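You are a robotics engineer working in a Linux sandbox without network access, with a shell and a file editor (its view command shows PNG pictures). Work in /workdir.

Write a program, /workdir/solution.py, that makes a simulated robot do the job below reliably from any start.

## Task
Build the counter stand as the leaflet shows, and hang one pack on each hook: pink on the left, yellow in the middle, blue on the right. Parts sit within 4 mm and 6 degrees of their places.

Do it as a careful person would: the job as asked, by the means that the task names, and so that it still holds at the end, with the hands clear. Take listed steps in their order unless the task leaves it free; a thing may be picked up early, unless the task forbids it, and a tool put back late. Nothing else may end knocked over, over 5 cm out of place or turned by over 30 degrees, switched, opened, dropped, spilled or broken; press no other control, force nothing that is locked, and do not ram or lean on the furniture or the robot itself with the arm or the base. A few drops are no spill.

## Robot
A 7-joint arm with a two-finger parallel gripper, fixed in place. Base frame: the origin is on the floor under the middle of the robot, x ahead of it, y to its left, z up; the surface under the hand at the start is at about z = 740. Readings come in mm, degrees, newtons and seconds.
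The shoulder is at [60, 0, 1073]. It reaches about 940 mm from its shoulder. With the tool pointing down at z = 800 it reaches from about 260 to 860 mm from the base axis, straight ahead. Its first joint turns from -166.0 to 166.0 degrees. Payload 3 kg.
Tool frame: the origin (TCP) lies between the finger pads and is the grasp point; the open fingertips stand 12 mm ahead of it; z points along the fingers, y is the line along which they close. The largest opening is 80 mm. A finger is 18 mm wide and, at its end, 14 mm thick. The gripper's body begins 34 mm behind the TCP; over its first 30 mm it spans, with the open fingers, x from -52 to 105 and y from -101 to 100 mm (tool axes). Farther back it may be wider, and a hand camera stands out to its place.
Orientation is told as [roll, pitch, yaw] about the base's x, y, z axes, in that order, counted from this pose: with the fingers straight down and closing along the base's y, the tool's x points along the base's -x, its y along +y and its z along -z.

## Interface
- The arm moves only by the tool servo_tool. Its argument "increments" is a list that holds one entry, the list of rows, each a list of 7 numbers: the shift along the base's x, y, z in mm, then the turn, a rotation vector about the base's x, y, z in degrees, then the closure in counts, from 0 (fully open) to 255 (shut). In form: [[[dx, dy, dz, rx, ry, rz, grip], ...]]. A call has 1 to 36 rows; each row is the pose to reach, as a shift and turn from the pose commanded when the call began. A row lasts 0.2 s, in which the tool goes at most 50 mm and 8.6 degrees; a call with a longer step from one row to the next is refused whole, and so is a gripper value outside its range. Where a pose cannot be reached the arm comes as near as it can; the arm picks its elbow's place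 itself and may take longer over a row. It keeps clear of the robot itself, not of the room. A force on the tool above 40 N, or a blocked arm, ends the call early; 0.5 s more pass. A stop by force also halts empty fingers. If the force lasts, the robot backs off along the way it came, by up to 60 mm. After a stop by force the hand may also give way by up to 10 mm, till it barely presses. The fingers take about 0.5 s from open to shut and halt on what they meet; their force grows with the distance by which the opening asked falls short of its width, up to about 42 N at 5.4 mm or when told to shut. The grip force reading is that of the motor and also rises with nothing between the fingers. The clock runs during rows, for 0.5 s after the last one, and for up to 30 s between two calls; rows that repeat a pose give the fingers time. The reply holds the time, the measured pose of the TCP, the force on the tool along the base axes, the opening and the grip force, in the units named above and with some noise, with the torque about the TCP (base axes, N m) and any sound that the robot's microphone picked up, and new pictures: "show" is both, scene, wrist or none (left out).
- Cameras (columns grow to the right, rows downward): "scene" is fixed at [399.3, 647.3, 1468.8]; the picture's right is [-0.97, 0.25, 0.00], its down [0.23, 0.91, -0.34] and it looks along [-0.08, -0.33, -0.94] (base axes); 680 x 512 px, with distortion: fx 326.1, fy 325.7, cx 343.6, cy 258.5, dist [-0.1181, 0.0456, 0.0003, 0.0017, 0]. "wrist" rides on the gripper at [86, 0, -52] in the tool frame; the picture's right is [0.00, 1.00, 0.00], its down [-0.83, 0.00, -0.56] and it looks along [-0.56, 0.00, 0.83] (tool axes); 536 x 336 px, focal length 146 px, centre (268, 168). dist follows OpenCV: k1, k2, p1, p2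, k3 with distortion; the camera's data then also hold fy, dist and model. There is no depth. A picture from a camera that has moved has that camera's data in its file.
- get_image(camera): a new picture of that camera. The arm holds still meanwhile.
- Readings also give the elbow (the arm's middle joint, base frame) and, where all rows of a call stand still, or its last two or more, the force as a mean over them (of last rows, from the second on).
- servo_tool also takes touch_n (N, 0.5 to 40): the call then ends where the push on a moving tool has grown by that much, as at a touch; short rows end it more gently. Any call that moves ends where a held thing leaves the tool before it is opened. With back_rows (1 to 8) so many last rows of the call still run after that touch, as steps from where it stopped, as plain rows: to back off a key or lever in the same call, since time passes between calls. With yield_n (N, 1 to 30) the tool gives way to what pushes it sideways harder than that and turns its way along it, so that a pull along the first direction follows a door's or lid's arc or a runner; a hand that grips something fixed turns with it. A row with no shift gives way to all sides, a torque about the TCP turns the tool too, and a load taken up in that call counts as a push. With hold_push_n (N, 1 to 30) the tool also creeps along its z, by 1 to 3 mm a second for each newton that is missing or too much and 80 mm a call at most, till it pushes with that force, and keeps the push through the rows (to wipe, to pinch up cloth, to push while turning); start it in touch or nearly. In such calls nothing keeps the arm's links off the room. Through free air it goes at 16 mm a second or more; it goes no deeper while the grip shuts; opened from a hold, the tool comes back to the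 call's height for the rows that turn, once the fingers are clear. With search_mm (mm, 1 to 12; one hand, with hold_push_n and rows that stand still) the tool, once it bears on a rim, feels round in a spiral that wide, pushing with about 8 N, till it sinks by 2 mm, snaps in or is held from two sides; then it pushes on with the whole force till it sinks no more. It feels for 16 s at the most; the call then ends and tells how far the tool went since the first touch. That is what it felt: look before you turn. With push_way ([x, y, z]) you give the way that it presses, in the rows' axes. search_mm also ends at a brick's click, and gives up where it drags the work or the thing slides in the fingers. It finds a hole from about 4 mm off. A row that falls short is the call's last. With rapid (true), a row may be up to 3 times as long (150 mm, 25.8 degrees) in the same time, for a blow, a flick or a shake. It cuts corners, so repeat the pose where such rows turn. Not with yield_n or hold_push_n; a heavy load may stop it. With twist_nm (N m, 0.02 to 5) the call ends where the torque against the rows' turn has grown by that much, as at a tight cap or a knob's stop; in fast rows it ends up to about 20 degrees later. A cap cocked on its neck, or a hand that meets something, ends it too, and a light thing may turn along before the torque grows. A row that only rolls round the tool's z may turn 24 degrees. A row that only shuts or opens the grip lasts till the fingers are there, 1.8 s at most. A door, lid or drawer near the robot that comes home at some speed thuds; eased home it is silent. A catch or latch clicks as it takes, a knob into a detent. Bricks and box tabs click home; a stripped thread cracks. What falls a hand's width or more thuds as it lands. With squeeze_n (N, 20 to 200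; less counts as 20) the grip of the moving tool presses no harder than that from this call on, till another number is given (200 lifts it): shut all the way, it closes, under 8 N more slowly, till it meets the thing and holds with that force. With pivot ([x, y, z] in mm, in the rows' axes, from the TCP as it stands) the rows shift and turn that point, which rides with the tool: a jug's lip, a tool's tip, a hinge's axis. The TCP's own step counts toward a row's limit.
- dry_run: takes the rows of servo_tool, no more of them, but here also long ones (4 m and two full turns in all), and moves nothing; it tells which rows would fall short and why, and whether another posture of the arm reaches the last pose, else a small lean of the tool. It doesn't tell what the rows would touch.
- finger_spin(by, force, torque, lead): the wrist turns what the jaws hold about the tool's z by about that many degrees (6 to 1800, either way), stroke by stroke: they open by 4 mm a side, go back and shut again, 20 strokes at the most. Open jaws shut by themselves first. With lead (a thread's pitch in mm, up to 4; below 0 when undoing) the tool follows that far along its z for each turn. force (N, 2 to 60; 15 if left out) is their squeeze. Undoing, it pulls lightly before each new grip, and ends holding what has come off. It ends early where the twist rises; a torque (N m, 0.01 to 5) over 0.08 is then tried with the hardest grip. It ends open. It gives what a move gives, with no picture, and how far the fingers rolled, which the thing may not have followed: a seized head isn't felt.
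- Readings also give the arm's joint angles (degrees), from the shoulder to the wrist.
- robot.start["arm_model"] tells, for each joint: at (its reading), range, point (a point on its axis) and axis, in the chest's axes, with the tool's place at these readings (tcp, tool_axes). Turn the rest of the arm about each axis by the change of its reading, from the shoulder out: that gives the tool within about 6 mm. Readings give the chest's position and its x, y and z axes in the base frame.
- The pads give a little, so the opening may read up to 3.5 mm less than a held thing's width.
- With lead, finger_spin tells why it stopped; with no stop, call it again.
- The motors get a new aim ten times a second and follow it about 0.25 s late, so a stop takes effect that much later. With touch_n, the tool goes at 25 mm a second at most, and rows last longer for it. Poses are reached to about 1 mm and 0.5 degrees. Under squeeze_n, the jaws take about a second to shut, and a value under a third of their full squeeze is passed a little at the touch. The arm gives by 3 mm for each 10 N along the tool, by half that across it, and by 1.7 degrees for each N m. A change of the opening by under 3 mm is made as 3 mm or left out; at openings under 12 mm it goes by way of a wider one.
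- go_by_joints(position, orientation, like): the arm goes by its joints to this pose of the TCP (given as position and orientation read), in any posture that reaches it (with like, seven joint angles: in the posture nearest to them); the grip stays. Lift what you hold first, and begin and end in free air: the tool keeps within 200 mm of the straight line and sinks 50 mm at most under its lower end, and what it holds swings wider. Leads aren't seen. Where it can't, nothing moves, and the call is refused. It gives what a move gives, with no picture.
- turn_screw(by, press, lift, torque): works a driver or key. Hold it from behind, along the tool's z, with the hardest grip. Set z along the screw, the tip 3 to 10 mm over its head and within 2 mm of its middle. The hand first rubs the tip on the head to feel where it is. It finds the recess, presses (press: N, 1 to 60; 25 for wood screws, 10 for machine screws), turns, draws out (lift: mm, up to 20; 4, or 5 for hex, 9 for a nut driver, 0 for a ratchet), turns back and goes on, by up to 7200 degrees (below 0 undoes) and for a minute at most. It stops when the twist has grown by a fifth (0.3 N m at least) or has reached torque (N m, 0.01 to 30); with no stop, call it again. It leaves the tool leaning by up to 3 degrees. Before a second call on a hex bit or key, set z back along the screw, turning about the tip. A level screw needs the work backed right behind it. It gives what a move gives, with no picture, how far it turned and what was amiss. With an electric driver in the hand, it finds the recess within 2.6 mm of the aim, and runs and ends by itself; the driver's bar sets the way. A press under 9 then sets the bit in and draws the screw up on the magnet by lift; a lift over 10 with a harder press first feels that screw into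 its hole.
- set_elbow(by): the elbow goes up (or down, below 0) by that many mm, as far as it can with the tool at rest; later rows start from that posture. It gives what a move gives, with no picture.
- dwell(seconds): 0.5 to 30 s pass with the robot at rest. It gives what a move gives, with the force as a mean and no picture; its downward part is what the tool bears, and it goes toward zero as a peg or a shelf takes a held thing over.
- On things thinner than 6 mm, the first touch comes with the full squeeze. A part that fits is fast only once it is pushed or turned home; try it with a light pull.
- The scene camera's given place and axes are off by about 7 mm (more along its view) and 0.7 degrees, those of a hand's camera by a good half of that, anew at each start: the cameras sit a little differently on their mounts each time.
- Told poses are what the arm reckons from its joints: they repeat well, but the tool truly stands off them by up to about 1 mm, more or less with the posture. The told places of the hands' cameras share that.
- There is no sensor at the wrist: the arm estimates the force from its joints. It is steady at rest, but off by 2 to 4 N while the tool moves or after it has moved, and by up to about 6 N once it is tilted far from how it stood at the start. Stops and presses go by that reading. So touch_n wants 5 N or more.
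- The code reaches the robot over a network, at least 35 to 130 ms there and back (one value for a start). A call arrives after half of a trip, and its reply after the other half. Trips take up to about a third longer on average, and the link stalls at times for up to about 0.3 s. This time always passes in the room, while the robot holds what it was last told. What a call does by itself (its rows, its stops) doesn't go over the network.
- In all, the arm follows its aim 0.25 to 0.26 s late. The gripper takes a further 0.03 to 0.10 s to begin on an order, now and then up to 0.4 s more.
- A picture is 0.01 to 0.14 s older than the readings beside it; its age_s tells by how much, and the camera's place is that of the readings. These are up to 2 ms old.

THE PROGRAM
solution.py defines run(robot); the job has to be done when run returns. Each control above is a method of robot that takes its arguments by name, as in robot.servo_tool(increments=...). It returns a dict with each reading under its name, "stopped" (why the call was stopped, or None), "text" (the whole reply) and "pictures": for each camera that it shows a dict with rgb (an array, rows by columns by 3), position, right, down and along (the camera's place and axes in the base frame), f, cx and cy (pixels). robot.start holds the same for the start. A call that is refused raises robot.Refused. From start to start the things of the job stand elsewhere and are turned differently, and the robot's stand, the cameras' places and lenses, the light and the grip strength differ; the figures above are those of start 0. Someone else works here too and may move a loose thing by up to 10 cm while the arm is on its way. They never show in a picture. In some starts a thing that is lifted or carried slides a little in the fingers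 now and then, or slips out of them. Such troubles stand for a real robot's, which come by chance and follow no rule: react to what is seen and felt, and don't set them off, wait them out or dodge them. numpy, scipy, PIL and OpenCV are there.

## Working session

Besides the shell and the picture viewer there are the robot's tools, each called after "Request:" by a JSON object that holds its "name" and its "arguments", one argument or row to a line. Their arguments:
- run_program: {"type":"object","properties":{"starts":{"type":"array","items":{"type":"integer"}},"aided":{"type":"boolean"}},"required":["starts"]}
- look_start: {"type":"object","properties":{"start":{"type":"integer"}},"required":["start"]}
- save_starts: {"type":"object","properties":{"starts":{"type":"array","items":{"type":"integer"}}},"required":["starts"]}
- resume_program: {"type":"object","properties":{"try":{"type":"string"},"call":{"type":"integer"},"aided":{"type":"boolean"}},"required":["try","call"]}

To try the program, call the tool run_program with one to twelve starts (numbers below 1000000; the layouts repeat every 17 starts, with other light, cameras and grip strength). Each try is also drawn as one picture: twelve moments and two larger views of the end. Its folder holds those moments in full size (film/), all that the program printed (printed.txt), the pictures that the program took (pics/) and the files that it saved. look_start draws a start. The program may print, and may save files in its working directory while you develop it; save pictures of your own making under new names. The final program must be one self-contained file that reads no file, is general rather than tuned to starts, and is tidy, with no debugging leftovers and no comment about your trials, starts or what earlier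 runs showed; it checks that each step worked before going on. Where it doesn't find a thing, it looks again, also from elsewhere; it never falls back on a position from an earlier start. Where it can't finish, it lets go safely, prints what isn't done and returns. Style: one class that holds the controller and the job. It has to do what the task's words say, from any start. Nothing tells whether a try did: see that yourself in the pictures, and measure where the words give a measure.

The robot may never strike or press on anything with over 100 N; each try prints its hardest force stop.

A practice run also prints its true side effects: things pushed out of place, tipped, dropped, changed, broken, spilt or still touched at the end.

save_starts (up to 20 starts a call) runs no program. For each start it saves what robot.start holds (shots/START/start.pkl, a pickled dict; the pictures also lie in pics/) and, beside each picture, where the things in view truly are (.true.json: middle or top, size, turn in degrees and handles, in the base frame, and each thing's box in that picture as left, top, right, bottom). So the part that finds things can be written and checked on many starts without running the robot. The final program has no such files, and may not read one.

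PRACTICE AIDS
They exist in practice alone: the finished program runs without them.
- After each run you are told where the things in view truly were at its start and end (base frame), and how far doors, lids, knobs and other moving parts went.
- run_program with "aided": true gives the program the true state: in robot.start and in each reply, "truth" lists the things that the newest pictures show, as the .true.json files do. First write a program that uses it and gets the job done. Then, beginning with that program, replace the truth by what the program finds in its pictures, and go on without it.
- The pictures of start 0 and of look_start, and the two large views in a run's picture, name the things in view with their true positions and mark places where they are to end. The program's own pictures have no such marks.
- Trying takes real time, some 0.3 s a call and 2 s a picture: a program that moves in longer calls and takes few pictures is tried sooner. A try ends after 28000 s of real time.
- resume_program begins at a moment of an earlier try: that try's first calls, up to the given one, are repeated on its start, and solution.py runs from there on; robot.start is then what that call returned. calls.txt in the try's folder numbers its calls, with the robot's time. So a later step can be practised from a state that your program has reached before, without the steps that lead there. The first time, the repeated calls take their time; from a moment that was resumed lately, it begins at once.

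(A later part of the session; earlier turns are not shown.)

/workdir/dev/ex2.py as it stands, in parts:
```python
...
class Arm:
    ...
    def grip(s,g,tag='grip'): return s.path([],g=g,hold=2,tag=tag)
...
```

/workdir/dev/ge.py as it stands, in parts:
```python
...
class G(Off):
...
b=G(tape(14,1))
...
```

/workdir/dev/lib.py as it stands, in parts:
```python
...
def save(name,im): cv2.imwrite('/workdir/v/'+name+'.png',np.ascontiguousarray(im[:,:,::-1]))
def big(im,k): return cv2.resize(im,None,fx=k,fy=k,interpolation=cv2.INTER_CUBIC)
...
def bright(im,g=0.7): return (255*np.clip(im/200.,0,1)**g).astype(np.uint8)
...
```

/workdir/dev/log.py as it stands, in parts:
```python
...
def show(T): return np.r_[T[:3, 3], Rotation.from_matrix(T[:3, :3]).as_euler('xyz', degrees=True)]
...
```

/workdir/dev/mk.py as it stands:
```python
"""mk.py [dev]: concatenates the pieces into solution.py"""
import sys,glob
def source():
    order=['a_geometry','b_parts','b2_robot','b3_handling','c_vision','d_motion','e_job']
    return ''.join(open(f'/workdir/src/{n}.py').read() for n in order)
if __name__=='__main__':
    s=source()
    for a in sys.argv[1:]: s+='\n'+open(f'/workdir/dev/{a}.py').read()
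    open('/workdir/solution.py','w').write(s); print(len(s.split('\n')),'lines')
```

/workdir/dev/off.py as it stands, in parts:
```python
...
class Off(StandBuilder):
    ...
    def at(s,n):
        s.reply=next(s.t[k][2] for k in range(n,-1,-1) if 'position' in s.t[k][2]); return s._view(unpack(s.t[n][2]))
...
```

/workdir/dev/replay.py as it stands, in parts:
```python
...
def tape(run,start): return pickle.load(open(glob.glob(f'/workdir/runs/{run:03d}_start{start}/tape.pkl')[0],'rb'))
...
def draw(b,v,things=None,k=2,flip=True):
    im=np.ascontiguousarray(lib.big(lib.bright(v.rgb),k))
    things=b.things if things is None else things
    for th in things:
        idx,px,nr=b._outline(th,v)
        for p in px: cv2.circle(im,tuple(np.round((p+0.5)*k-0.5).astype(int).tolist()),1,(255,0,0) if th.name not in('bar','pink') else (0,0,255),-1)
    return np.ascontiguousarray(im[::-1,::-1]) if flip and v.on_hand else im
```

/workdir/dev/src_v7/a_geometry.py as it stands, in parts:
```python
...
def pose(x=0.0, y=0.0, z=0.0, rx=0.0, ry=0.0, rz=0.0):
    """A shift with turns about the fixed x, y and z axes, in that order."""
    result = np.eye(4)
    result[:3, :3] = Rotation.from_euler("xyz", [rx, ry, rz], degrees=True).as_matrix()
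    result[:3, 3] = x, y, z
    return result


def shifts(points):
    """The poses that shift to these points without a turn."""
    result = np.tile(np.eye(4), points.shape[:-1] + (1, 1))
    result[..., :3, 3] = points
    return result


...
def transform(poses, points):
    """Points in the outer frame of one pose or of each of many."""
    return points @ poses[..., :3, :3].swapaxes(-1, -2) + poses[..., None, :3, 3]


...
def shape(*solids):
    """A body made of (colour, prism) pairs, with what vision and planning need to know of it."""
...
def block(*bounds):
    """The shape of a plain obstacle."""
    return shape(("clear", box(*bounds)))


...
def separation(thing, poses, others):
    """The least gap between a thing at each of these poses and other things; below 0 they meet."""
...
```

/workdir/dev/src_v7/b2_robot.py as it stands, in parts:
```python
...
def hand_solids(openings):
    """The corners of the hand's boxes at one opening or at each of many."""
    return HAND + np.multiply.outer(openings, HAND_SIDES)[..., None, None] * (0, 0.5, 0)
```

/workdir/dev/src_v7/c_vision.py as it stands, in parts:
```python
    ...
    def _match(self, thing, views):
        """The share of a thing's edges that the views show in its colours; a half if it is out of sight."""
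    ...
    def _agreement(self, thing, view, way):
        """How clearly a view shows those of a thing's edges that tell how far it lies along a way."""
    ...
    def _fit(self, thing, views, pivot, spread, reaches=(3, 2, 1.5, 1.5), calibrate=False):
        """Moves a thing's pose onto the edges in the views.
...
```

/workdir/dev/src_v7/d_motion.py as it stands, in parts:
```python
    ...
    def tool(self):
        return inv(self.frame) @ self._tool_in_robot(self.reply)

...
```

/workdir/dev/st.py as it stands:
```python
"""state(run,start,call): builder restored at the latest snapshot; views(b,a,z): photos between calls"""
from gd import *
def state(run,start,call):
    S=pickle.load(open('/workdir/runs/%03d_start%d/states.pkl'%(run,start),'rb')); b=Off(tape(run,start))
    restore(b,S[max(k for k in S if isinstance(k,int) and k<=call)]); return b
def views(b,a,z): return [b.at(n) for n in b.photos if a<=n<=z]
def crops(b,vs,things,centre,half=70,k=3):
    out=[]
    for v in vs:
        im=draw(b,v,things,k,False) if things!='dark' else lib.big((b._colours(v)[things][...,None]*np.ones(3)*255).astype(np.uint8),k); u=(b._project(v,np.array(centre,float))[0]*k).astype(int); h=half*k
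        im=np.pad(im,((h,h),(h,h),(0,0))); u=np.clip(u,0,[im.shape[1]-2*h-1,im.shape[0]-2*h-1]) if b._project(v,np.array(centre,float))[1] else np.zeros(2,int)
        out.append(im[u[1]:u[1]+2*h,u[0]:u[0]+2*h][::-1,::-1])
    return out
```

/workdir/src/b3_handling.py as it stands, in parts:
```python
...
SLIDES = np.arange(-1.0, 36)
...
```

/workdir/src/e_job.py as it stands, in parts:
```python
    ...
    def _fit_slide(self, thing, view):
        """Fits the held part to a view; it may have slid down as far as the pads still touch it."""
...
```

```bash
cd /workdir/dev; grep -n "PUT pink\|MISHAP\|DOUBT\|FOUND\|DRAG\|LOCATE\|TAKE" ../runs/031_start318/log.txt | cut -c1-110 | sed -n 20,70p; echo; grep -n "DOUBT\|FOUND\|LOCATE\|search" ../runs/031_start310/log.txt | cut -c1-150
```

```text
383:TAKE hook [ -10.2 -424.4   38.4   -0.    -2.     0.7] tool [ -10.7 -424.4   52.4    2.1  -16.   -89.9] w 1
404:TAKE blue [-189.  -240.     7.8   -0.     0.1   -0.3] tool [-188.8 -219.   100.3    0.1    0.    89.7] w 2
426:TAKE pink [-188.7 -320.     7.9    0.    -0.     0. ] tool [-188.7 -341.   100.4    0.     0.   -90. ] w 2
435:PUT pink [-49.1  84.4 145.3   0.    0.    0. ]
462:TAKE yellow [-188.5 -400.3    7.5   -0.1   -0.     0.7] tool [-188.3 -421.   100.     0.    -0.1  -89.3] w
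490:DOUBT pink [-44.9  86.3 144.2  -0.1  -1.7   0.3]
493:MISHAP an upright or a pack is not in its place
494:LOCATE pink from call 350
518:FOUND pink 0.96 [-221.6   87.8    6.5  -21.1   89.7  -22.8]
534:TAKE pink [-221.6   87.8    6.5  -21.1   89.7  -22.8] tool [-176.2   86.4   21.2   -0.    -0.3   -1.7] w 6
553:DOUBT pink [ -2.  101.8 303.9 -64.4  89.4  26. ]
554:LOCATE pink from call 401
571:FOUND pink 1.08 [ -1.9 101.9 304.8  43.2  89.8 133.6]
572:TAKE pink [ -1.9 101.9 304.8 -43.2 -89.8 -46.4] tool [ 18.4 194.6 305.  -89.8   0.2   0.4] w 2.2 roll 0 co
581:PUT pink [-46.8  84.5 144.2   0.    0.    0. ]
603:TAKE header [-76.  385.4   6.2  -0.2   1.1 -89.9] tool [ -75.7  384.3   62.2   -1.1   -0.2 -179.9] w 3.0 r
633:DOUBT strip [-102.4   -0.4   15.    -0.    -0.5    0.1]
649:LOCATE strip from call 457
666:FOUND strip 0.96 [-100.     0.3   12.3    0.    -2.4    0.1]
667:DRAG strip [-100.     0.3   12.3    0.    -2.4    0.1] tool [ -95.7 -106.9   61.7    0.   -15.    30. ] by
669:DOUBT strip [-100.     0.3   12.3    0.    -2.4    0.1]
674:LOCATE strip from call 476
692:FOUND strip 0.92 [-99.    0.1  13.7  -0.1   0.    0. ]
704:DOUBT hook [-14.  -84.8 121.3  -0.2  -4.3   0.3]
717:LOCATE hook from call 497
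747:FOUND hook 0.66 [-14.  -84.8 123.   -0.7  -7.3   0. ]

264:DOUBT yellow [-45.8   0.1  22.4   0.    0.    0. ]
266:LOCATE yellow from call 187
274:    search yellow 3 0.29 [-44, 1, 20, 0, -1, 0]  0.18 [-110, -38, 77, -119, 7, 179] 
290:    search yellow 7 0.56 [-44, 1, 21, 0, -1, 0]  0.19 [-8, 19, 50, 25, -33, -14] 
300:    search yellow 3 0.48 [-47, 2, 24, -1, -1, 1]  0.23 [9, -32, 37, 34, -5, -123] 
310:    search yellow 3 0.33 [-43, 0, 20, 0, -1, 1]  0.25 [-5, -52, 53, -105, -16, 10] 
320:    search yellow 4 0.48 [-43, 1, 22, 0, -2, 0]  0.04 [-5, -53, 53, -104, -19, 10] 
329:    search yellow 3 0.21 [-110, 8, 110, -138, 5, 179]  0.11 [-44, 0, 22, 0, -2, 3] 
337:    search yellow 3 0.40 [-89, -21, 101, -175, -13, -180]  0.11 [-43, 1, 22, -1, -2, 0] 
354:    search yellow 7 0.66 [-44, 1, 22, 0, -1, 0]  0.23 [-3, -44, 114, -27, 23, -105] 
363:    search yellow 3 0.37 [-114, 126, 30, -91, -29, -179]  0.26 [-43, 1, 22, 0, -2, 0] 
372:    search yellow 4 0.88 [-44, 0, 22, 0, -2, 0]  0.27 [-82, 1, 171, 142, 20, 100] 
379:    search yellow 3 0.15 [-131, -241, 7, 0, 0, 0]  0.15 [-46, 0, 22, 0, 0, 0] 
392:    search yellow 3 0.51 [-45, -1, 23, -1, 0, 0]  0.50 [-44, 151, 80, -112, 31, -153] 
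407:    search yellow 7 0.34 [-44, 1, 20, 0, -1, 0]  0.01 [-44, 149, 80, -113, 34, -154] 
408:FOUND yellow 0.56 [-43.6   0.9  21.4   0.1  -1.5   0.1]
```

```bash
cd /workdir/dev; sed -n '435,461p;483,493p;603,690p' ../runs/031_start318/log.txt | sed 's/  */ /g' | cut -c1-170 | grep -v photo; echo; sed -n '250,266p' ../runs/031_start310/log.txt | sed 's/  */ /g'| cut -c1-170
```

```text
PUT pink [-49.1 84.4 145.3 0. 0. 0. ]
 #312 666s move [-90.8 63.4 269.6 0.1 0.1 -89.7] F [-0.6, 0.4, 0.9] op 1.2 q3 9 q4 121 q6 53
 gauge pink 0.72 slide [ 0.4 -0.5 -1. ] [ 0.9 -1. 0.2] 
 fit hook 0.62 [-16. 84.3 245.1 0.1 -3.6 -0. ] moved [-0.1 -0.2 -0.6 0.1 -0.3 -0.3] 
 #314 667s feel [-90.3 63.4 268.3 0.7 1. -89.7] F [-1.0, -0.3, 0.7] op 1.2 q3 9 q4 121 q6 52
 #315 669s feel [-88.8 62.5 241.5 1.1 1.3 -90.2] F [-1.3, 0.6, 1.0] op 1.2 q3 9 q4 123 q6 48
 #316 671s feel [-68.7 63.1 240.3 0.4 1.3 -89.4] F [-5.5, -3.3, 0.5] op 1.2 q3 9 q4 118 q6 50 stopped in row 7: the force on the tool changed by as much as was asked; the
 #317 674s move [-89. 62.6 269.6 1.2 1.1 -90.3] F [-0.9, 1.0, 0.7] op 1.2 q3 9 q4 122 q6 52
 gauge pink 0.63 slide [-0.7 -0.1 -1.1] [-0. -1. -0.3] 
 fit hook 0.41 [-16.2 84.4 245.4 0.2 -4.9 -0.4] moved [-0.2 0.1 0.3 0.1 -1.2 -0.3] 
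 #319 675s feel [-90.2 64.4 270.6 1.1 2.2 -89.8] F [-1.1, -0.8, 0.2] op 1.2 q3 9 q4 122 q6 52
 #320 677s feel [-88.2 63.4 244.2 0.6 2. -90.3] F [-1.3, 0.5, 0.8] op 1.2 q3 9 q4 122 q6 49
 #321 678s feel [-69.3 64.1 242.9 0.7 2.2 -90. ] F [-3.5, -1.9, 2.1] op 1.2 q3 9 q4 118 q6 50 stopped in row 6: the force on the tool changed by as much as was asked; the
 #322 681s move [-89. 63.9 272.2 0.9 2.2 -90.1] F [-0.9, 0.0, -0.4] op 1.2 q3 9 q4 121 q6 53
 gauge pink 0.67 slide [-0.6 0.1 -0.8] [ 0.1 -1.2 -0. ] 
 fit hook 0.73 [-14.2 84.3 245.7 0.2 -5.1 -0.3] moved [ 2. -0.1 0.3 0. -0.2 0. ] 
 #324 682s feel [-87.6 64.4 261.2 0.9 3.3 -90.1] F [-1.9, 0.2, -1.4] op 1.2 q3 9 q4 121 q6 52
 #325 684s feel [-86.7 65.1 235.4 0.9 3.3 -90.1] F [0.5, 0.2, -0.2] op 1.2 q3 9 q4 122 q6 48
 #326 687s feel [-46.3 64.1 236.5 1.3 3.5 -90.1] F [-1.7, 0.3, 0.4] op 1.2 q3 9 q4 114 q6 50
 #327 688s feel [-46.3 64.7 230.2 0.9 3.3 -90.1] F [-0.7, -0.1, 1.6] op 1.2 q3 9 q4 114 q6 50
 #328 689s move [-46.3 64.6 230.2 0.9 3.3 -90.1] F [-1.1, -0.2, 1.5] op 13.2 q3 9 q4 114 q6 50 heard: thud
 #329 692s feel [-47. 62.1 281.9 0.9 3.3 -90.1] F [-0.6, 0.3, -0.5] op 13.2 q3 9 q4 111 q6 57
 fit pink 0.49 [-44.9 86.3 144.2 -0.1 -1.7 0.3] moved [ 1.9 1.8 -0. -0.1 -1.7 0.3] 
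 #346 729s move [-89.8 69.7 279.6 -0.3 -7.9 0.1] F [-0.9, 0.9, 1.6] op 12.7 q3 14 q4 127 q6 44
 #348 731s move [-90.8 -70.3 279.8 0.4 -8.1 0. ] F [-1.4, 0.1, 0.0] op 12.7 q3 7 q4 121 q6 45
 fit upright 0.83 [ 0. 140.1 14.1 0.2 -0.5 0.3] moved [ 0. 0.1 -0.2 0.2 -0.5 0.3] 
 fit upright 0.81 [ 0. -140.1 13.8 -0.1 -0.3 -0.2] moved [ 0. -0.1 -0.5 -0.1 -0.3 -0.2] 
 fit blue 0.89 [-45.8 -85.6 143.9 0.3 -1. 0.3] moved [ 0.9 -0. -0.7 0.2 0.3 0.3] 
DOUBT pink [-44.9 86.3 144.2 -0.1 -1.7 0.3]
 fit pink 0.08 [-44.9 86.3 144.2 -0.1 -1.7 0.3] moved [0. 0. 0. 0. 0. 0.] 
 fit yellow 0.70 [-49.9 -1. 143.3 -0.4 1.6 0.1] moved [-0.4 -0.9 -1.6 -0.4 0.8 0.3] 
MISHAP an upright or a pack is not in its place
TAKE header [-76. 385.4 6.2 -0.2 1.1 -89.9] tool [ -75.7 384.3 62.2 -1.1 -0.2 -179.9] w 3.0 roll 0 cost 0.3 
 #435 921s move [-76.9 334.9 280.6 -1.8 -0.3 160.7] F [1.1, -0.6, 0.0] op 19.7 q3 32 q4 108 q6 57
 #436 924s move [ -75.3 383.1 113.8 -1.3 -0.4 -180. ] F [-0.6, 0.7, 0.1] op 19.7 q3 28 q4 107 q6 42
 #437 925s set_elbow [ -75.2 383.1 113.8 -1.3 -0.4 -180. ] F [-0.7, 0.4, -1.3] op 19.7 q3 19 q4 108 q6 41 out of reach, approached as far as the arm can: row 1
 fit header 0.92 [-76.2 385.7 5.9 0.3 -0.6 90.1] moved [-0.2 0.4 -0.3 -0.5 0.1 0.1] 
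 #439 926s feel [ -75.2 384.8 102.3 -0.6 -0.5 -180. ] F [-1.2, 0.8, 1.6] op 19.7 q3 18 q4 107 q6 41
 #440 930s feel [-75.9 385. 61.1 -0.6 -0.6 179.9] F [0.3, 0.6, -0.2] op 19.7 q3 15 q4 106 q6 37
 #441 931s move [ -75.9 384.7 61.2 -0.7 -0.1 -180. ] F [-0.7, 0.7, 2.3] op 2.6 q3 15 q4 107 q6 36
 #442 934s feel [ -76.4 385.5 113.9 -0.8 -0.1 -180. ] F [-0.6, 0.7, -0.7] op 2.4 q3 18 q4 108 q6 41
PUT header [ -2.9 -0.1 270.2 0. 0. 0. ]
 #443 943s move [-110.2 -0.1 374.9 2.8 0.3 90.4] F [-0.2, 0.0, -0.9] op 2.4 q3 -5 q4 111 q6 71
 #444 945s move [ -0.4 -0.1 375.3 2.4 0. 89.9] F [-0.4, -0.8, -0.4] op 2.4 q3 -11 q4 85 q6 78
 gauge header 0.51 slide [-0. -0.1 -1. ] [-0.4 0.1 0. ] 
 #446 946s feel [ -0.6 -0.4 374.5 2.4 0. 89.9] F [0.7, 1.6, 0.8] op 2.4 q3 -11 q4 85 q6 78
 #447 949s feel [ 0. -0.1 324. 1.5 0. 89.9] F [0.7, -0.6, 5.8] op 2.6 q3 -10 q4 92 q6 70
 #448 951s move [ 0. -0.1 324. 1.5 0. 90. ] F [0.6, -0.3, 0.8] op 20.6 q3 -10 q4 92 q6 70
 #449 954s feel [ 0.7 1. 372.6 1.9 0.3 90. ] F [0.7, 0.4, -0.2] op 20.6 q3 -10 q4 85 q6 77
 fit header 0.33 [ -2.5 -0. 270.2 0. -1.3 0.1] moved [ 0.5 0. 0. 0.1 -1.3 0. ] 
 #451 958s move [-110.1 199.6 290.3 0.1 -14.1 0.2] F [-0.3, 1.2, 1.0] op 20.6 q3 0 q4 133 q6 36
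 #453 962s move [-120. 59.6 359.9 -0.3 -21.8 -59.9] F [-0.9, 2.3, 1.2] op 20.6 q3 0 q4 129 q6 52
 #455 965s move [-120. -200.2 290. 0.1 -15.2 -0.3] F [-1.9, 1.4, 1.1] op 20.6 q3 -20 q4 119 q6 42
 fit upright 0.84 [ 0.2 140.4 13.5 0.1 -0.7 0.2] moved [ 0.1 0.4 -0.4 -0. -0. -0.1] 
 fit upright 0.78 [ 0.9 -140.1 13.7 -0. -0.8 -0.3] moved [ 0.7 -0.1 -0.1 0.1 -0.1 -0. ] 
 fit strip 0.83 [-102.4 -0.4 15. -0. -0.5 0.1] moved [-2.5 -0.7 -1.1 -0.1 -1.3 -0. ] 
DOUBT strip [-102.4 -0.4 15. -0. -0.5 0.1]
 fit bar 0.76 [-13.2 -0. 105.3 -0.1 -1.8 0.1] moved [-1.4 -0.1 -0.3 0.1 -1.3 0. ] 
 fit hook 0.82 [-13.8 -85. 121.3 -0.2 -3.8 0.3] moved [-1.4 -0. -2.5 0. -1.3 -0. ] 
 fit hook 0.84 [-14.2 85.6 121.9 0. -4.1 -0.2] moved [-1.8 0.1 -1.5 -0. -1.3 0.1] 
 fit hook 0.75 [-14.7 0.3 121.8 0. -4.2 0.2] moved [-2. -0.9 -1.1 0.1 -1.3 -0.2] 
 fit blue 0.72 [-47.3 -86.2 21.9 -0.3 -0.5 -0.1] moved [-2.4 -0.6 -0.5 -0.5 0.8 -0.8] 
 fit pink 0.85 [-46.5 88. 21.2 -0.1 -1.1 0.2] moved [-2.6 1.9 -0.8 0.3 -0.1 0.3] 
 fit yellow 0.60 [-45.4 1.5 20.5 0.5 -1.2 0.9] moved [-1.4 0.4 -0.9 0.4 -0.1 0.6] 
 fit bar 0.88 [-14.6 -1. 227.8 -0. -3.6 0. ] moved [ 0.6 -0.4 0. -0.1 -2.7 -0. ] 
 fit hook 0.81 [-15.8 -86.1 245.2 -0.1 -6.5 0.1] moved [-0.4 -0.1 -0. -0. -3.4 0. ] 
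 fit hook 0.89 [-15.9 84.6 245.2 0.1 -6.9 -0.2] moved [-1.9 0.1 -0.6 -0.2 -1.6 0.3] 
 fit hook 0.84 [-16. -1.3 245.2 -0.1 -6.7 -0.1] moved [-0.4 -0.6 -0.7 -0. -2.8 0. ] 
 fit blue 0.76 [-47.7 -85. 144.1 0.7 -0.8 -0. ] moved [-0.3 0.5 0.5 0.4 0.1 -0.3] 
 fit pink 0.91 [-46.1 84.3 143.9 -0.1 -0.7 0. ] moved [ 2.8 0.8 0.6 0.4 -2.3 0.3] 
 fit yellow 0.79 [-47.2 -0.1 142.3 0.2 -1.3 0.1] moved [ 5.2 0.7 -0.5 0.4 -3.9 -0. ] 
 fit header 0.91 [ -2.6 -0.8 269.7 -0.1 -3.1 0. ] moved [-0.1 -0.7 -0.4 -0.2 -1.8 -0.1] 
LOCATE strip from call 457
 #457 969s move [-201.9 0.1 236.3 -0.2 -19.9 -0.1] F [-0.5, 1.3, 0.3] op 20.6 q3 -12 q4 156 q6 18
 #459 974s move [-134.4 -56.5 248.4 0.1 20. -120.1] F [-0.7, -0.8, 0.0] op 20.6 q3 -8 q4 128 q6 49
 #461 977s move [-152.1 86.3 236.1 -0.2 -20.1 -59.8] F [-0.9, 1.8, -0.6] op 20.6 q3 5 q4 142 q6 36
 search strip 3 0.82 [-100, 0, 12, 0, -3, 0] 0.29 [-146, 104, 131, 101, 25, -179] 
 #463 983s move [-155.8 -32.6 199.8 0.2 19.8 -150.1] F [-0.7, 1.7, -0.2] op 20.6 q3 -3 q4 142 q6 26
 #465 988s move [-152. 30.5 201.2 -0.3 -19.7 -29.7] F [-1.7, 0.3, 0.5] op 20.6 q3 2 q4 147 q6 16
 #467 991s move [-97.6 0.1 210.4 0.3 -0. -0.5] F [-1.7, 0.9, 0.9] op 20.6 q3 1 q4 124 q6 46
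 #469 993s move [-160.4 0.2 201.6 -0.2 -20.1 0.2] F [0.6, -0.3, 1.5] op 20.6 q3 0 q4 149 q6 13
 search strip 4 0.96 [-100, 0, 12, 0, -2, 0] 0.28 [-149, 69, 103, 80, 37, -180] 
FOUND strip 0.96 [-100. 0.3 12.3 0. -2.4 0.1]
DRAG strip [-100. 0.3 12.3 0. -2.4 0.1] tool [ -95.7 -106.9 61.7 0. -15. 30. ] by [-80. 0.] strain 1 cost 11.8 
 #471 1024s move [-107.4 -113.8 111.6 -0. -14.9 30. ] F [0.2, 0.3, -0.6] op 0.0 q3 -4 q4 125 q6 26
DOUBT strip [-100. 0.3 12.3 0. -2.4 0.1]
 #472 1027s feel [ -99.1 -108.6 76. -0. -14.9 30. ] F [-0.9, 1.9, 2.7] op 0.0 q3 -2 q4 122 q6 23
 #473 1031s feel [ -95.9 -107.7 63.5 -0.1 -14.9 30. ] F [-1.5, 1.0, 4.0] op 0.0 q3 -1 q4 122 q6 22 stopped in row 20: the force on the tool changed by as much as was aske
 #474 1035s feel [-176.6 -107.9 40.3 -0. -14.9 30. ] F [-0.1, 0.4, 1.3] op 0.0 q3 6 q4 134 q6 14
 #475 1038s feel [-188.6 -114.3 90.8 -0. -14.9 30. ] F [-1.2, 0.5, 2.5] op 0.0 q3 2 q4 138 q6 19
LOCATE strip from call 476
 #476 1041s move [-181.5 -99.9 236.5 0.2 -20. 89.8] F [-0.3, 0.5, -1.5] op 0.0 q3 4 q4 125 q6 61
 #478 1046s move [-200.2 -0.5 256.9 -0.2 -0.4 0.2] F [1.7, -0.3, 1.1] op 0.0 q3 16 q4 141 q6 48
 #480 1049s move [-231.5 85.6 235.9 0. -19.7 -60.3] F [0.7, 0.4, 1.8] op 0.0 q3 38 q4 157 q6 32
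 #481 1050s set_elbow [-231. 85.4 236. 0. -19.7 -60.3] F [-0.5, 1.3, 0.8] op 0.0 q3 27 q4 156 q6 32 out of reach, approached as far as the arm can: row 1
 search strip 3 0.95 [-100, -1, 12, 0, 1, 0] 0.70 [-109, -1, 32, -178, -67, -2] 
 #483 1056s move [-155.3 -32.8 198.6 0.2 19.9 -149.9] F [-0.3, -0.1, 1.7] op 0.0 q3 12 q4 142 q6 26
 #485 1061s move [-150.3 29.6 201.7 0.1 -19.8 -29.9] F [-2.2, 0.2, -0.1] op 0.0 q3 15 q4 147 q6 16
 #487 1064s move [-159.7 -0.7 200.5 -0.2 -20.4 -0.2] F [-1.6, 1.5, 0.0] op 0.0 q3 4 q4 149 q6 12
 #489 1066s move [-151.2 -29.7 200.3 -0.1 -19.8 30.2] F [-0.6, 0.6, 1.3] op 0.0 q3 -2 q4 141 q6 27

 #176 377s move [-130.4 -261.5 100.5 -0.4 -0.1 -89.8] F [0.8, -0.8, -0.3] op 1.7 q3 10 q4 122 q6 34
 #177 380s feel [-130.4 -261. 152. -0.5 -0.1 -89.8] F [0.0, -0.3, -0.5] op 1.7 q3 10 q4 122 q6 40
PUT yellow [-45.8 -0.1 22.7 0. 0. 0. ]
 #178 386s move [-87.7 -21.1 148.3 -0.1 -0. -89.8] F [0.2, -0.5, 0.3] op 1.7 q3 26 q4 142 q6 32
 #179 photo
 gauge yellow 0.59 slide [-0.1 -0.2 0. ] [0.3 0.2 0.2] 
 fit hook 0.35 [-12.4 0.4 122.2 0. -2.3 0.6] moved [-0.1 0.2 -0.3 0. -0.1 -0. ] 
 #180 387s feel [-87.8 -20.8 147.1 0.2 -0.3 -89.8] F [0.1, -0.1, 0.1] op 1.7 q3 26 q4 142 q6 31
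 #181 389s feel [-85.8 -20.7 121.9 0.5 -0. -89.8] F [-0.4, -0.2, 1.3] op 1.7 q3 25 q4 142 q6 28
 #182 392s feel [-45.4 -20.2 121.5 0.2 -0.4 -89.8] F [0.4, -0.5, -0.3] op 1.7 q3 23 q4 135 q6 31
 #183 393s feel [-45.8 -20.9 116.5 0.2 -0.4 -89.8] F [0.5, -0.4, 1.1] op 1.7 q3 22 q4 135 q6 30
 #184 394s move [-45.8 -20.9 116.5 0.2 -0.4 -89.9] F [0.2, -0.4, 1.1] op 13.6 q3 23 q4 135 q6 30
 #185 397s feel [-46. -20.8 168.2 0.2 -0.4 -89.8] F [-0.9, 1.0, 0.3] op 13.6 q3 25 q4 134 q6 37
 #186 photo
DOUBT yellow [-45.8 0.1 22.4 0. 0. 0. ]
 fit yellow 0.24 [-45.8 0.1 22.4 0. 0. 0. ] moved [0. 0. 0. 0. 0. 0.] 
LOCATE yellow from call 187
```

```bash
cd /workdir/dev; sed -n '426,434p' ../runs/031_start318/log.txt | sed 's/  */ /g' | cut -c1-170; grep -n "def draw" -A14 replay.py lib.py off.py | head -30; ./py <<'E'
from st import *
t=tape(31,318); b=Off(t)
ims=[lib.big(b.at(n).rgb[60:300,148:388],2) for n in (307,313,318,323,330) if n in b.photos]
print([n for n in b.photos if 300<n<335])
ims=[lib.big(b.at(n).rgb[90:330,148:388],2) for n in b.photos if 304<n<335]
while len(ims)%3: ims.append(ims[0]*0)
lib.save(np.vstack([np.hstack(ims[i:i+3]) for i in range(0,len(ims),3)]),'a')
E
```

```text
TAKE pink [-188.7 -320. 7.9 0. -0. 0. ] tool [-188.7 -341. 100.4 0. 0. -90. ] w 2.2 roll 0 cost 8.7 
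 #305 647s move [-115.1 -317.3 289.7 -0.2 0.5 -75.3] F [-1.5, 0.6, -0.8] op 12.7 q3 -6 q4 89 q6 66
 #306 650s move [-188.7 -341.1 151.9 0. -0.2 -89.7] F [-1.6, 0.7, 0.2] op 12.7 q3 -10 q4 106 q6 45
 #307 photo
 fit pink 0.90 [-188.8 -319.8 7.8 0.1 -0.1 0.4] moved [-0.1 0.2 -0.2 0.1 -0.1 0.4] 
 #308 651s feel [-188.5 -341.4 140.6 0.4 -0. -89.7] F [0.3, 0.4, 1.8] op 12.7 q3 -10 q4 106 q6 44
 #309 655s feel [-188.7 -340.9 100.1 -0.3 0.2 -89.7] F [-0.4, 0.1, 1.0] op 12.7 q3 -9 q4 106 q6 41
 #310 656s move [-188.7 -340.9 100.1 -0.2 0.2 -89.7] F [-0.4, 0.0, 1.2] op 1.7 q3 -9 q4 106 q6 41
 #311 659s feel [-189.1 -341.1 152.1 -0.3 0.2 -89.7] F [0.4, -0.1, 0.2] op 1.2 q3 -10 q4 106 q6 46
replay.py:32:def draw(b,v,things=None,k=2,flip=True):
replay.py-33-    im=np.ascontiguousarray(lib.big(lib.bright(v.rgb),k))
replay.py-34-    things=b.things if things is None else things
replay.py-35-    for th in things:
replay.py-36-        idx,px,nr=b._outline(th,v)
replay.py-37-        for p in px: cv2.circle(im,tuple(np.round((p+0.5)*k-0.5).astype(int).tolist()),1,(255,0,0) if th.name not in('bar','pink') else (0,0,255),-1)
replay.py-38-    return np.ascontiguousarray(im[::-1,::-1]) if flip and v.on_hand else im
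[304, 307, 313, 318, 323, 330, 332]Traceback (most recent call last):
  File "<stdin>", line 7, in <module>
  File "/workdir/dev/lib.py", line 36, in save
    def save(name,im): cv2.imwrite('/workdir/v/'+name+'.png',np.ascontiguousarray(im[:,:,::-1]))
                                   ~~~~~~~~~~~~~^~~~~
numpy._core._exceptions._UFuncNoLoopError: ufunc 'add' did not contain a loop with signature matching types (dtype('<U11'), dtype('uint8')) -> None
```

```bash
cd /workdir/dev; ./py <<'E'
from st import *
t=tape(31,318); b=Off(t)
ims=[lib.big(lib.bright(b.at(n).rgb[110:330,158:378]),2)[::-1,::-1] for n in (307,313,318,323,330,289)  if n in b.photos]
print([n for n in b.photos if 280<n<335])
if len(ims)<6: ims.append(lib.big(lib.bright(b.at([n for n in b.photos if n<304][-1]).rgb[110:330,158:378]),2)[::-1,::-1])
lib.save('a',np.vstack([np.hstack(ims[i:i+3]) for i in range(0,len(ims),3)]))
E
```

```text
[281, 288, 291, 297, 304, 307, 313, 318, 323, 330, 332]
```

View /workdir/v/a.png

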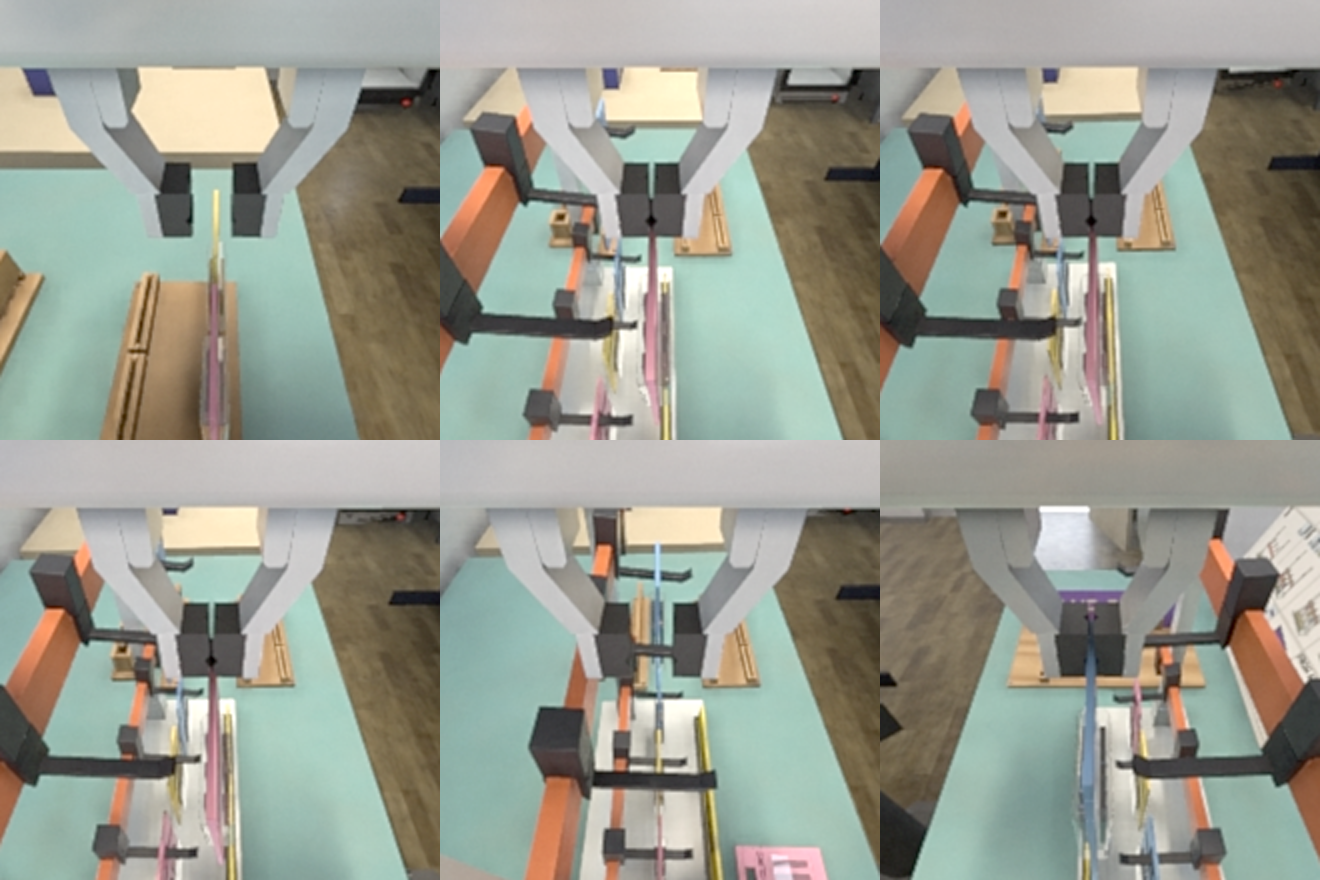

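```bash
cd /workdir/dev; ./py <<'E'
from st import *
np.set_printoptions(precision=2,suppress=True,linewidth=200)
t=tape(31,318); b=state(31,318,305)
th=min((x for x in b.things if x.name=='pink'),key=lambda x:norm(x.pose[:3,3]-(-188.7,-320,8)))
th.pose=pose(-188.8,-319.8,7.8,0.1,-0.1,0.4); b.reply=t[310][2]; G=inv(b.tool)@th.pose; print(show(G))
ims=[]
for n in (313,318):
    v=b.at(n); b.held=th; b.held_width=2.2; b.grip=G.copy(); b.grip[1,3]=0; tool=b.tool
    b.hand = Record(pose=tool, shape=shape(*[("clear", s) for s in hand_solids(b.held_width + 0.2)[:7]]))
    th.pose=tool@b.grip
    b._fit(th, [v], tool, (0.01, 0.5, 0.01, 0.5, 0.01, 0.5), (3, 2, 1.5))
    way = tool[:3, :3] @ (-tool[2, 0], 0, 0.1 - tool[2, 2]); way/=norm(way)
    starts=shifts(np.outer(SLIDES,way))@th.pose
    pads = Record(pose=tool, shape=block(-11, 11, -b.held_width / 2, b.held_width / 2, -8, 14))
    touched = separation(th, starts, [pads]) < 0
    m=[];mm=[]
    for th.pose in starts: m.append(b._agreement(th,v,way)); mm.append(b._match(th,[v]))
    print(np.array(m)[:22]); print(np.array(mm)[:22]); print(touched[:22].astype(int))
    for s in (0,int(np.argmax(m[5:]))+5,13):
        th.pose=starts[s]; ims.append(draw(b,v,[th],4)[400:1150,900:1250])
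lib.save('a',np.hstack(ims)[:, :2100])
E
```

```text
[ 20.8    0.36  92.35 179.9    0.3   89.92]
[0.4  0.34 0.32 0.34 0.31 0.32 0.32 0.33 0.41 0.39 0.31 0.27 0.26 0.25 0.27 0.3  0.36 0.34 0.26 0.29 0.29 0.25]
[0.7  0.72 0.71 0.69 0.71 0.75 0.73 0.72 0.73 0.73 0.72 0.75 0.72 0.7  0.68 0.69 0.69 0.68 0.65 0.65 0.65 0.66]
[1 1 1 1 1 1 1 1 1 1 1 1 1 1 0 0 0 0 0 0 0 0]
[0.22 0.22 0.26 0.28 0.23 0.25 0.28 0.28 0.31 0.28 0.2  0.19 0.19 0.19 0.2  0.23 0.28 0.26 0.19 0.19 0.22 0.19]
[0.66 0.67 0.66 0.65 0.66 0.66 0.69 0.66 0.67 0.64 0.64 0.64 0.63 0.61 0.58 0.59 0.59 0.58 0.56 0.57 0.61 0.6 ]
[1 1 1 1 1 1 1 1 1 1 1 1 1 1 0 0 0 0 0 0 0 0]
```

View /workdir/v/a.png

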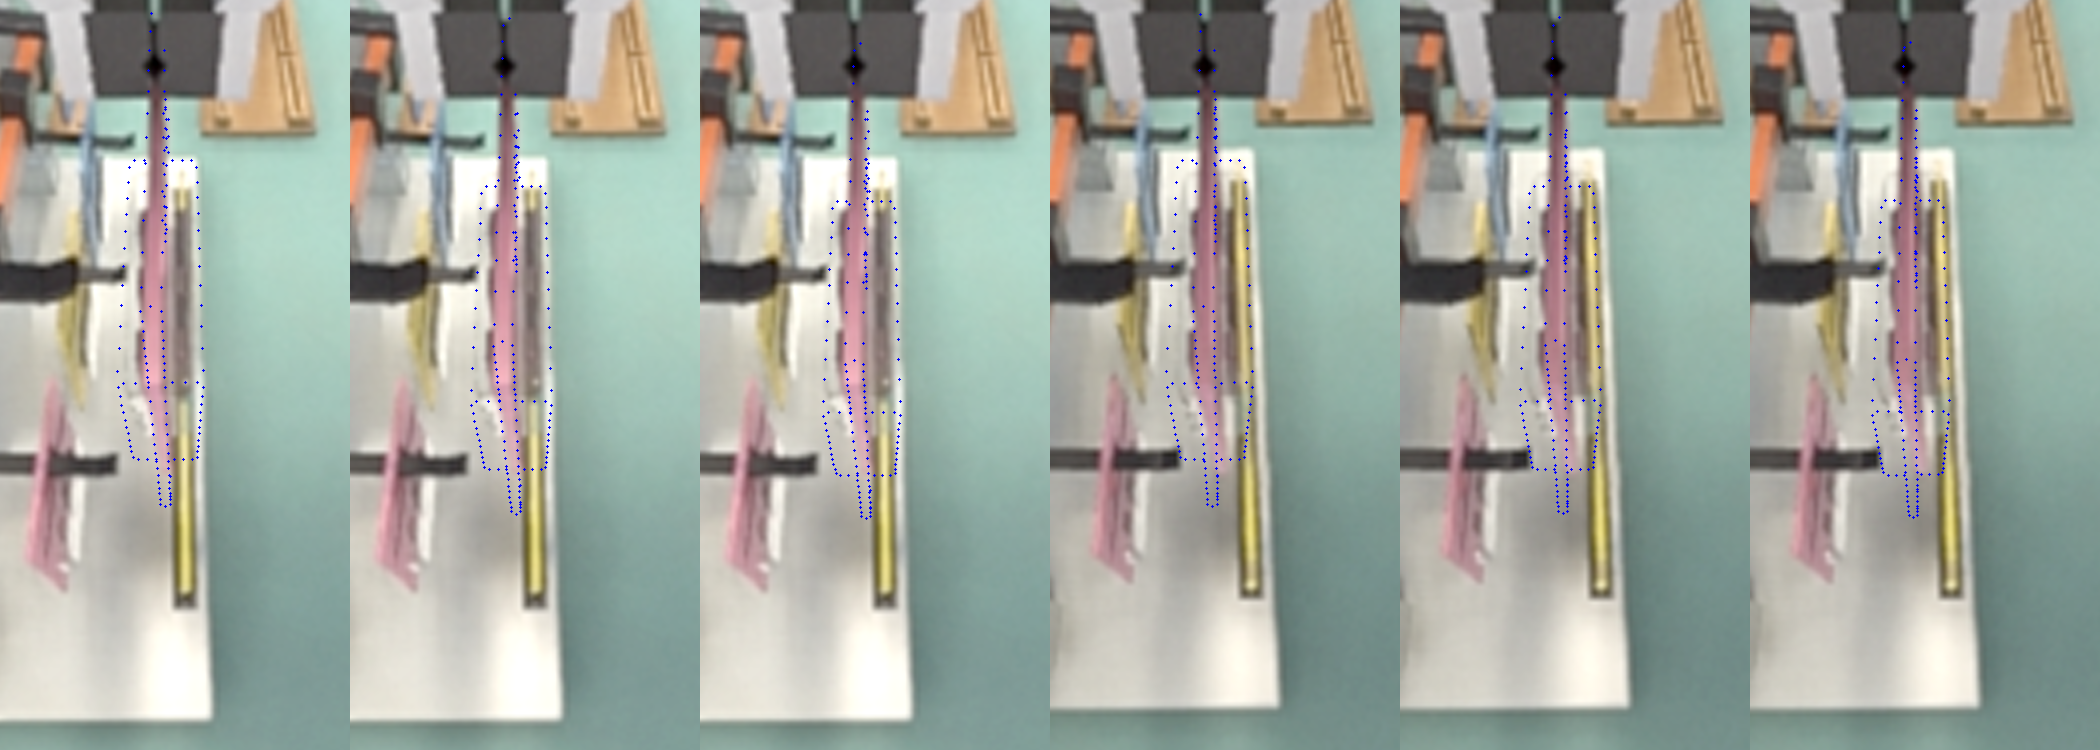

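```bash
cd /workdir/dev; ./py <<'E'
from st import *
import glob
np.set_printoptions(precision=2,suppress=True,linewidth=200)
t=tape(31,318); b=state(31,318,305)
th=min((x for x in b.things if x.name=='pink'),key=lambda x:norm(x.pose[:3,3]-(-188.7,-320,8)))
th.pose=pose(-188.8,-319.8,7.8,0.1,-0.1,0.4); b.reply=t[310][2]; G=inv(b.tool)@th.pose; G[1,3]=0
ims=[]
for n in (313,318):
    v=b.at(n); b.held=th; b.held_width=2.2; tool=b.tool
    b.hand = Record(pose=tool, shape=shape(*[("clear", s) for s in hand_solids(b.held_width + 0.2)[:7]]))
    for p in (-28,-21,-14,-7,0,7):
        b.grip=pose(ry=p)@G; th.pose=tool@b.grip; b._fit_slide(th,v); g=inv(tool)@th.pose
        way = tool[:3, :3] @ (-tool[2, 0], 0, 0.1 - tool[2, 2]); way/=norm(way)
        print(n,p,'match %.2f agree %.2f'%(b._match(th,[v]),b._agreement(th,v,way)),'hole',transform(g,np.array([[0,0,78.]]))[0],show(g)[3:])
        if n==313: ims.append(draw(b,v,[th],4)[400:1150,900:1250])
lib.save('a',np.hstack(ims)[:, :2100])
for f in sorted(glob.glob('/workdir/runs/0[23]*/log.txt')):
    L=open(f).read().split('\n')
    for i,l in enumerate(L):
        if l.startswith(('PUT pink','PUT blue','PUT yellow')):
            j=next((k for k in range(i,len(L)) if 'gauge' in L[k] or 'MISHAP' in L[k]),None)
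            if j and 'gauge' in L[j]:
                op=float(re.search(r'op (\S+)',L[j-2]).group(1)); e=next(k for k in range(j,len(L)) if L[k].startswith(('TAKE','MISHAP','LOCATE')) or k==len(L)-1)
                if op<1.45 or 'SLID' in L[j]: print(f[14:-8],op,re.sub(r'\s+',' ',L[j]),sum('gauge' in x for x in L[j:e]),L[e][:20])
E
```

```text
313 -28 match 0.75 agree 0.39 hole [11.95 -0.35 22.32] [152.29   0.23  90.  ]
313 -21 match 0.75 agree 0.45 hole [14.55 -0.39 19.85] [158.79   0.18  90.13]
313 -14 match 0.83 agree 0.54 hole [16.86 -0.23 29.12] [165.27   0.56  90.29]
313 -7 match 0.87 agree 0.43 hole [19.18 -0.53 20.77] [172.67  -0.25  90.48]
313 0 match 0.73 agree 0.43 hole [21.18 -0.71 13.74] [178.82  -0.69  90.2 ]
313 7 match 0.62 agree 0.36 hole [23.27 -0.71 12.87] [-173.03   -0.44   90.11]
318 -28 match 0.69 agree 0.34 hole [12.36 -0.43 22.28] [152.6    0.2   89.88]
318 -21 match 0.66 agree 0.32 hole [14.7  -0.48 19.78] [159.16   0.14  89.86]
318 -14 match 0.70 agree 0.34 hole [16.56 -0.41 26.25] [165.3    0.28  89.94]
318 -7 match 0.81 agree 0.34 hole [19.   -0.54 18.28] [172.28  -0.04  89.89]
318 0 match 0.68 agree 0.31 hole [20.19 -0.52 21.39] [179.6    0.08  89.88]
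318 7 match 0.63 agree 0.34 hole [22.61 -0.75 11.84] [-173.47    0.1    89.89]
020_start0 1.4  gauge pink 0.73 slide [-0.7 0.2 5. ] [ 0.2 -0.5 -0.6] | truth-est [ 0.3 -2.7 -2.4] tilt 6 SLID 1 TAKE header [-75.4 3
022_start0 1.6  gauge blue 0.74 slide [ 0.1 -0.4 10.1] [ 0.1 -0.4 0.3] | truth-est [-0. 1. 6.7] tilt 3 SLID 3 TAKE pink [-189.8 -3
030_start303 1.4  gauge blue 0.66 slide [ 0.4 -0.1 -0.1] [-0. -0.1 -0.1]  2 TAKE pink [-131.3 -3
031_start313 1.3  gauge yellow 0.59 slide [-0.3 0.2 8. ] [-0.3 -0.3 -0.3] SLID 1 TAKE bar [-75.  285.
031_start313 1.9  gauge yellow 0.70 slide [ 0.4 -0.1 7. ] [-0.2 -0.4 0.1] SLID 3 TAKE header [-75.4 3
031_start318 1.2  gauge pink 0.72 slide [ 0.4 -0.5 -1. ] [ 0.9 -1. 0.2]  3 TAKE yellow [-188.5 
031_start319 1.3  gauge blue 0.68 slide [0.8 0.3 1.2] [ 0.2 -0.8 0. ]  4 TAKE pink [-189.1 -3
```

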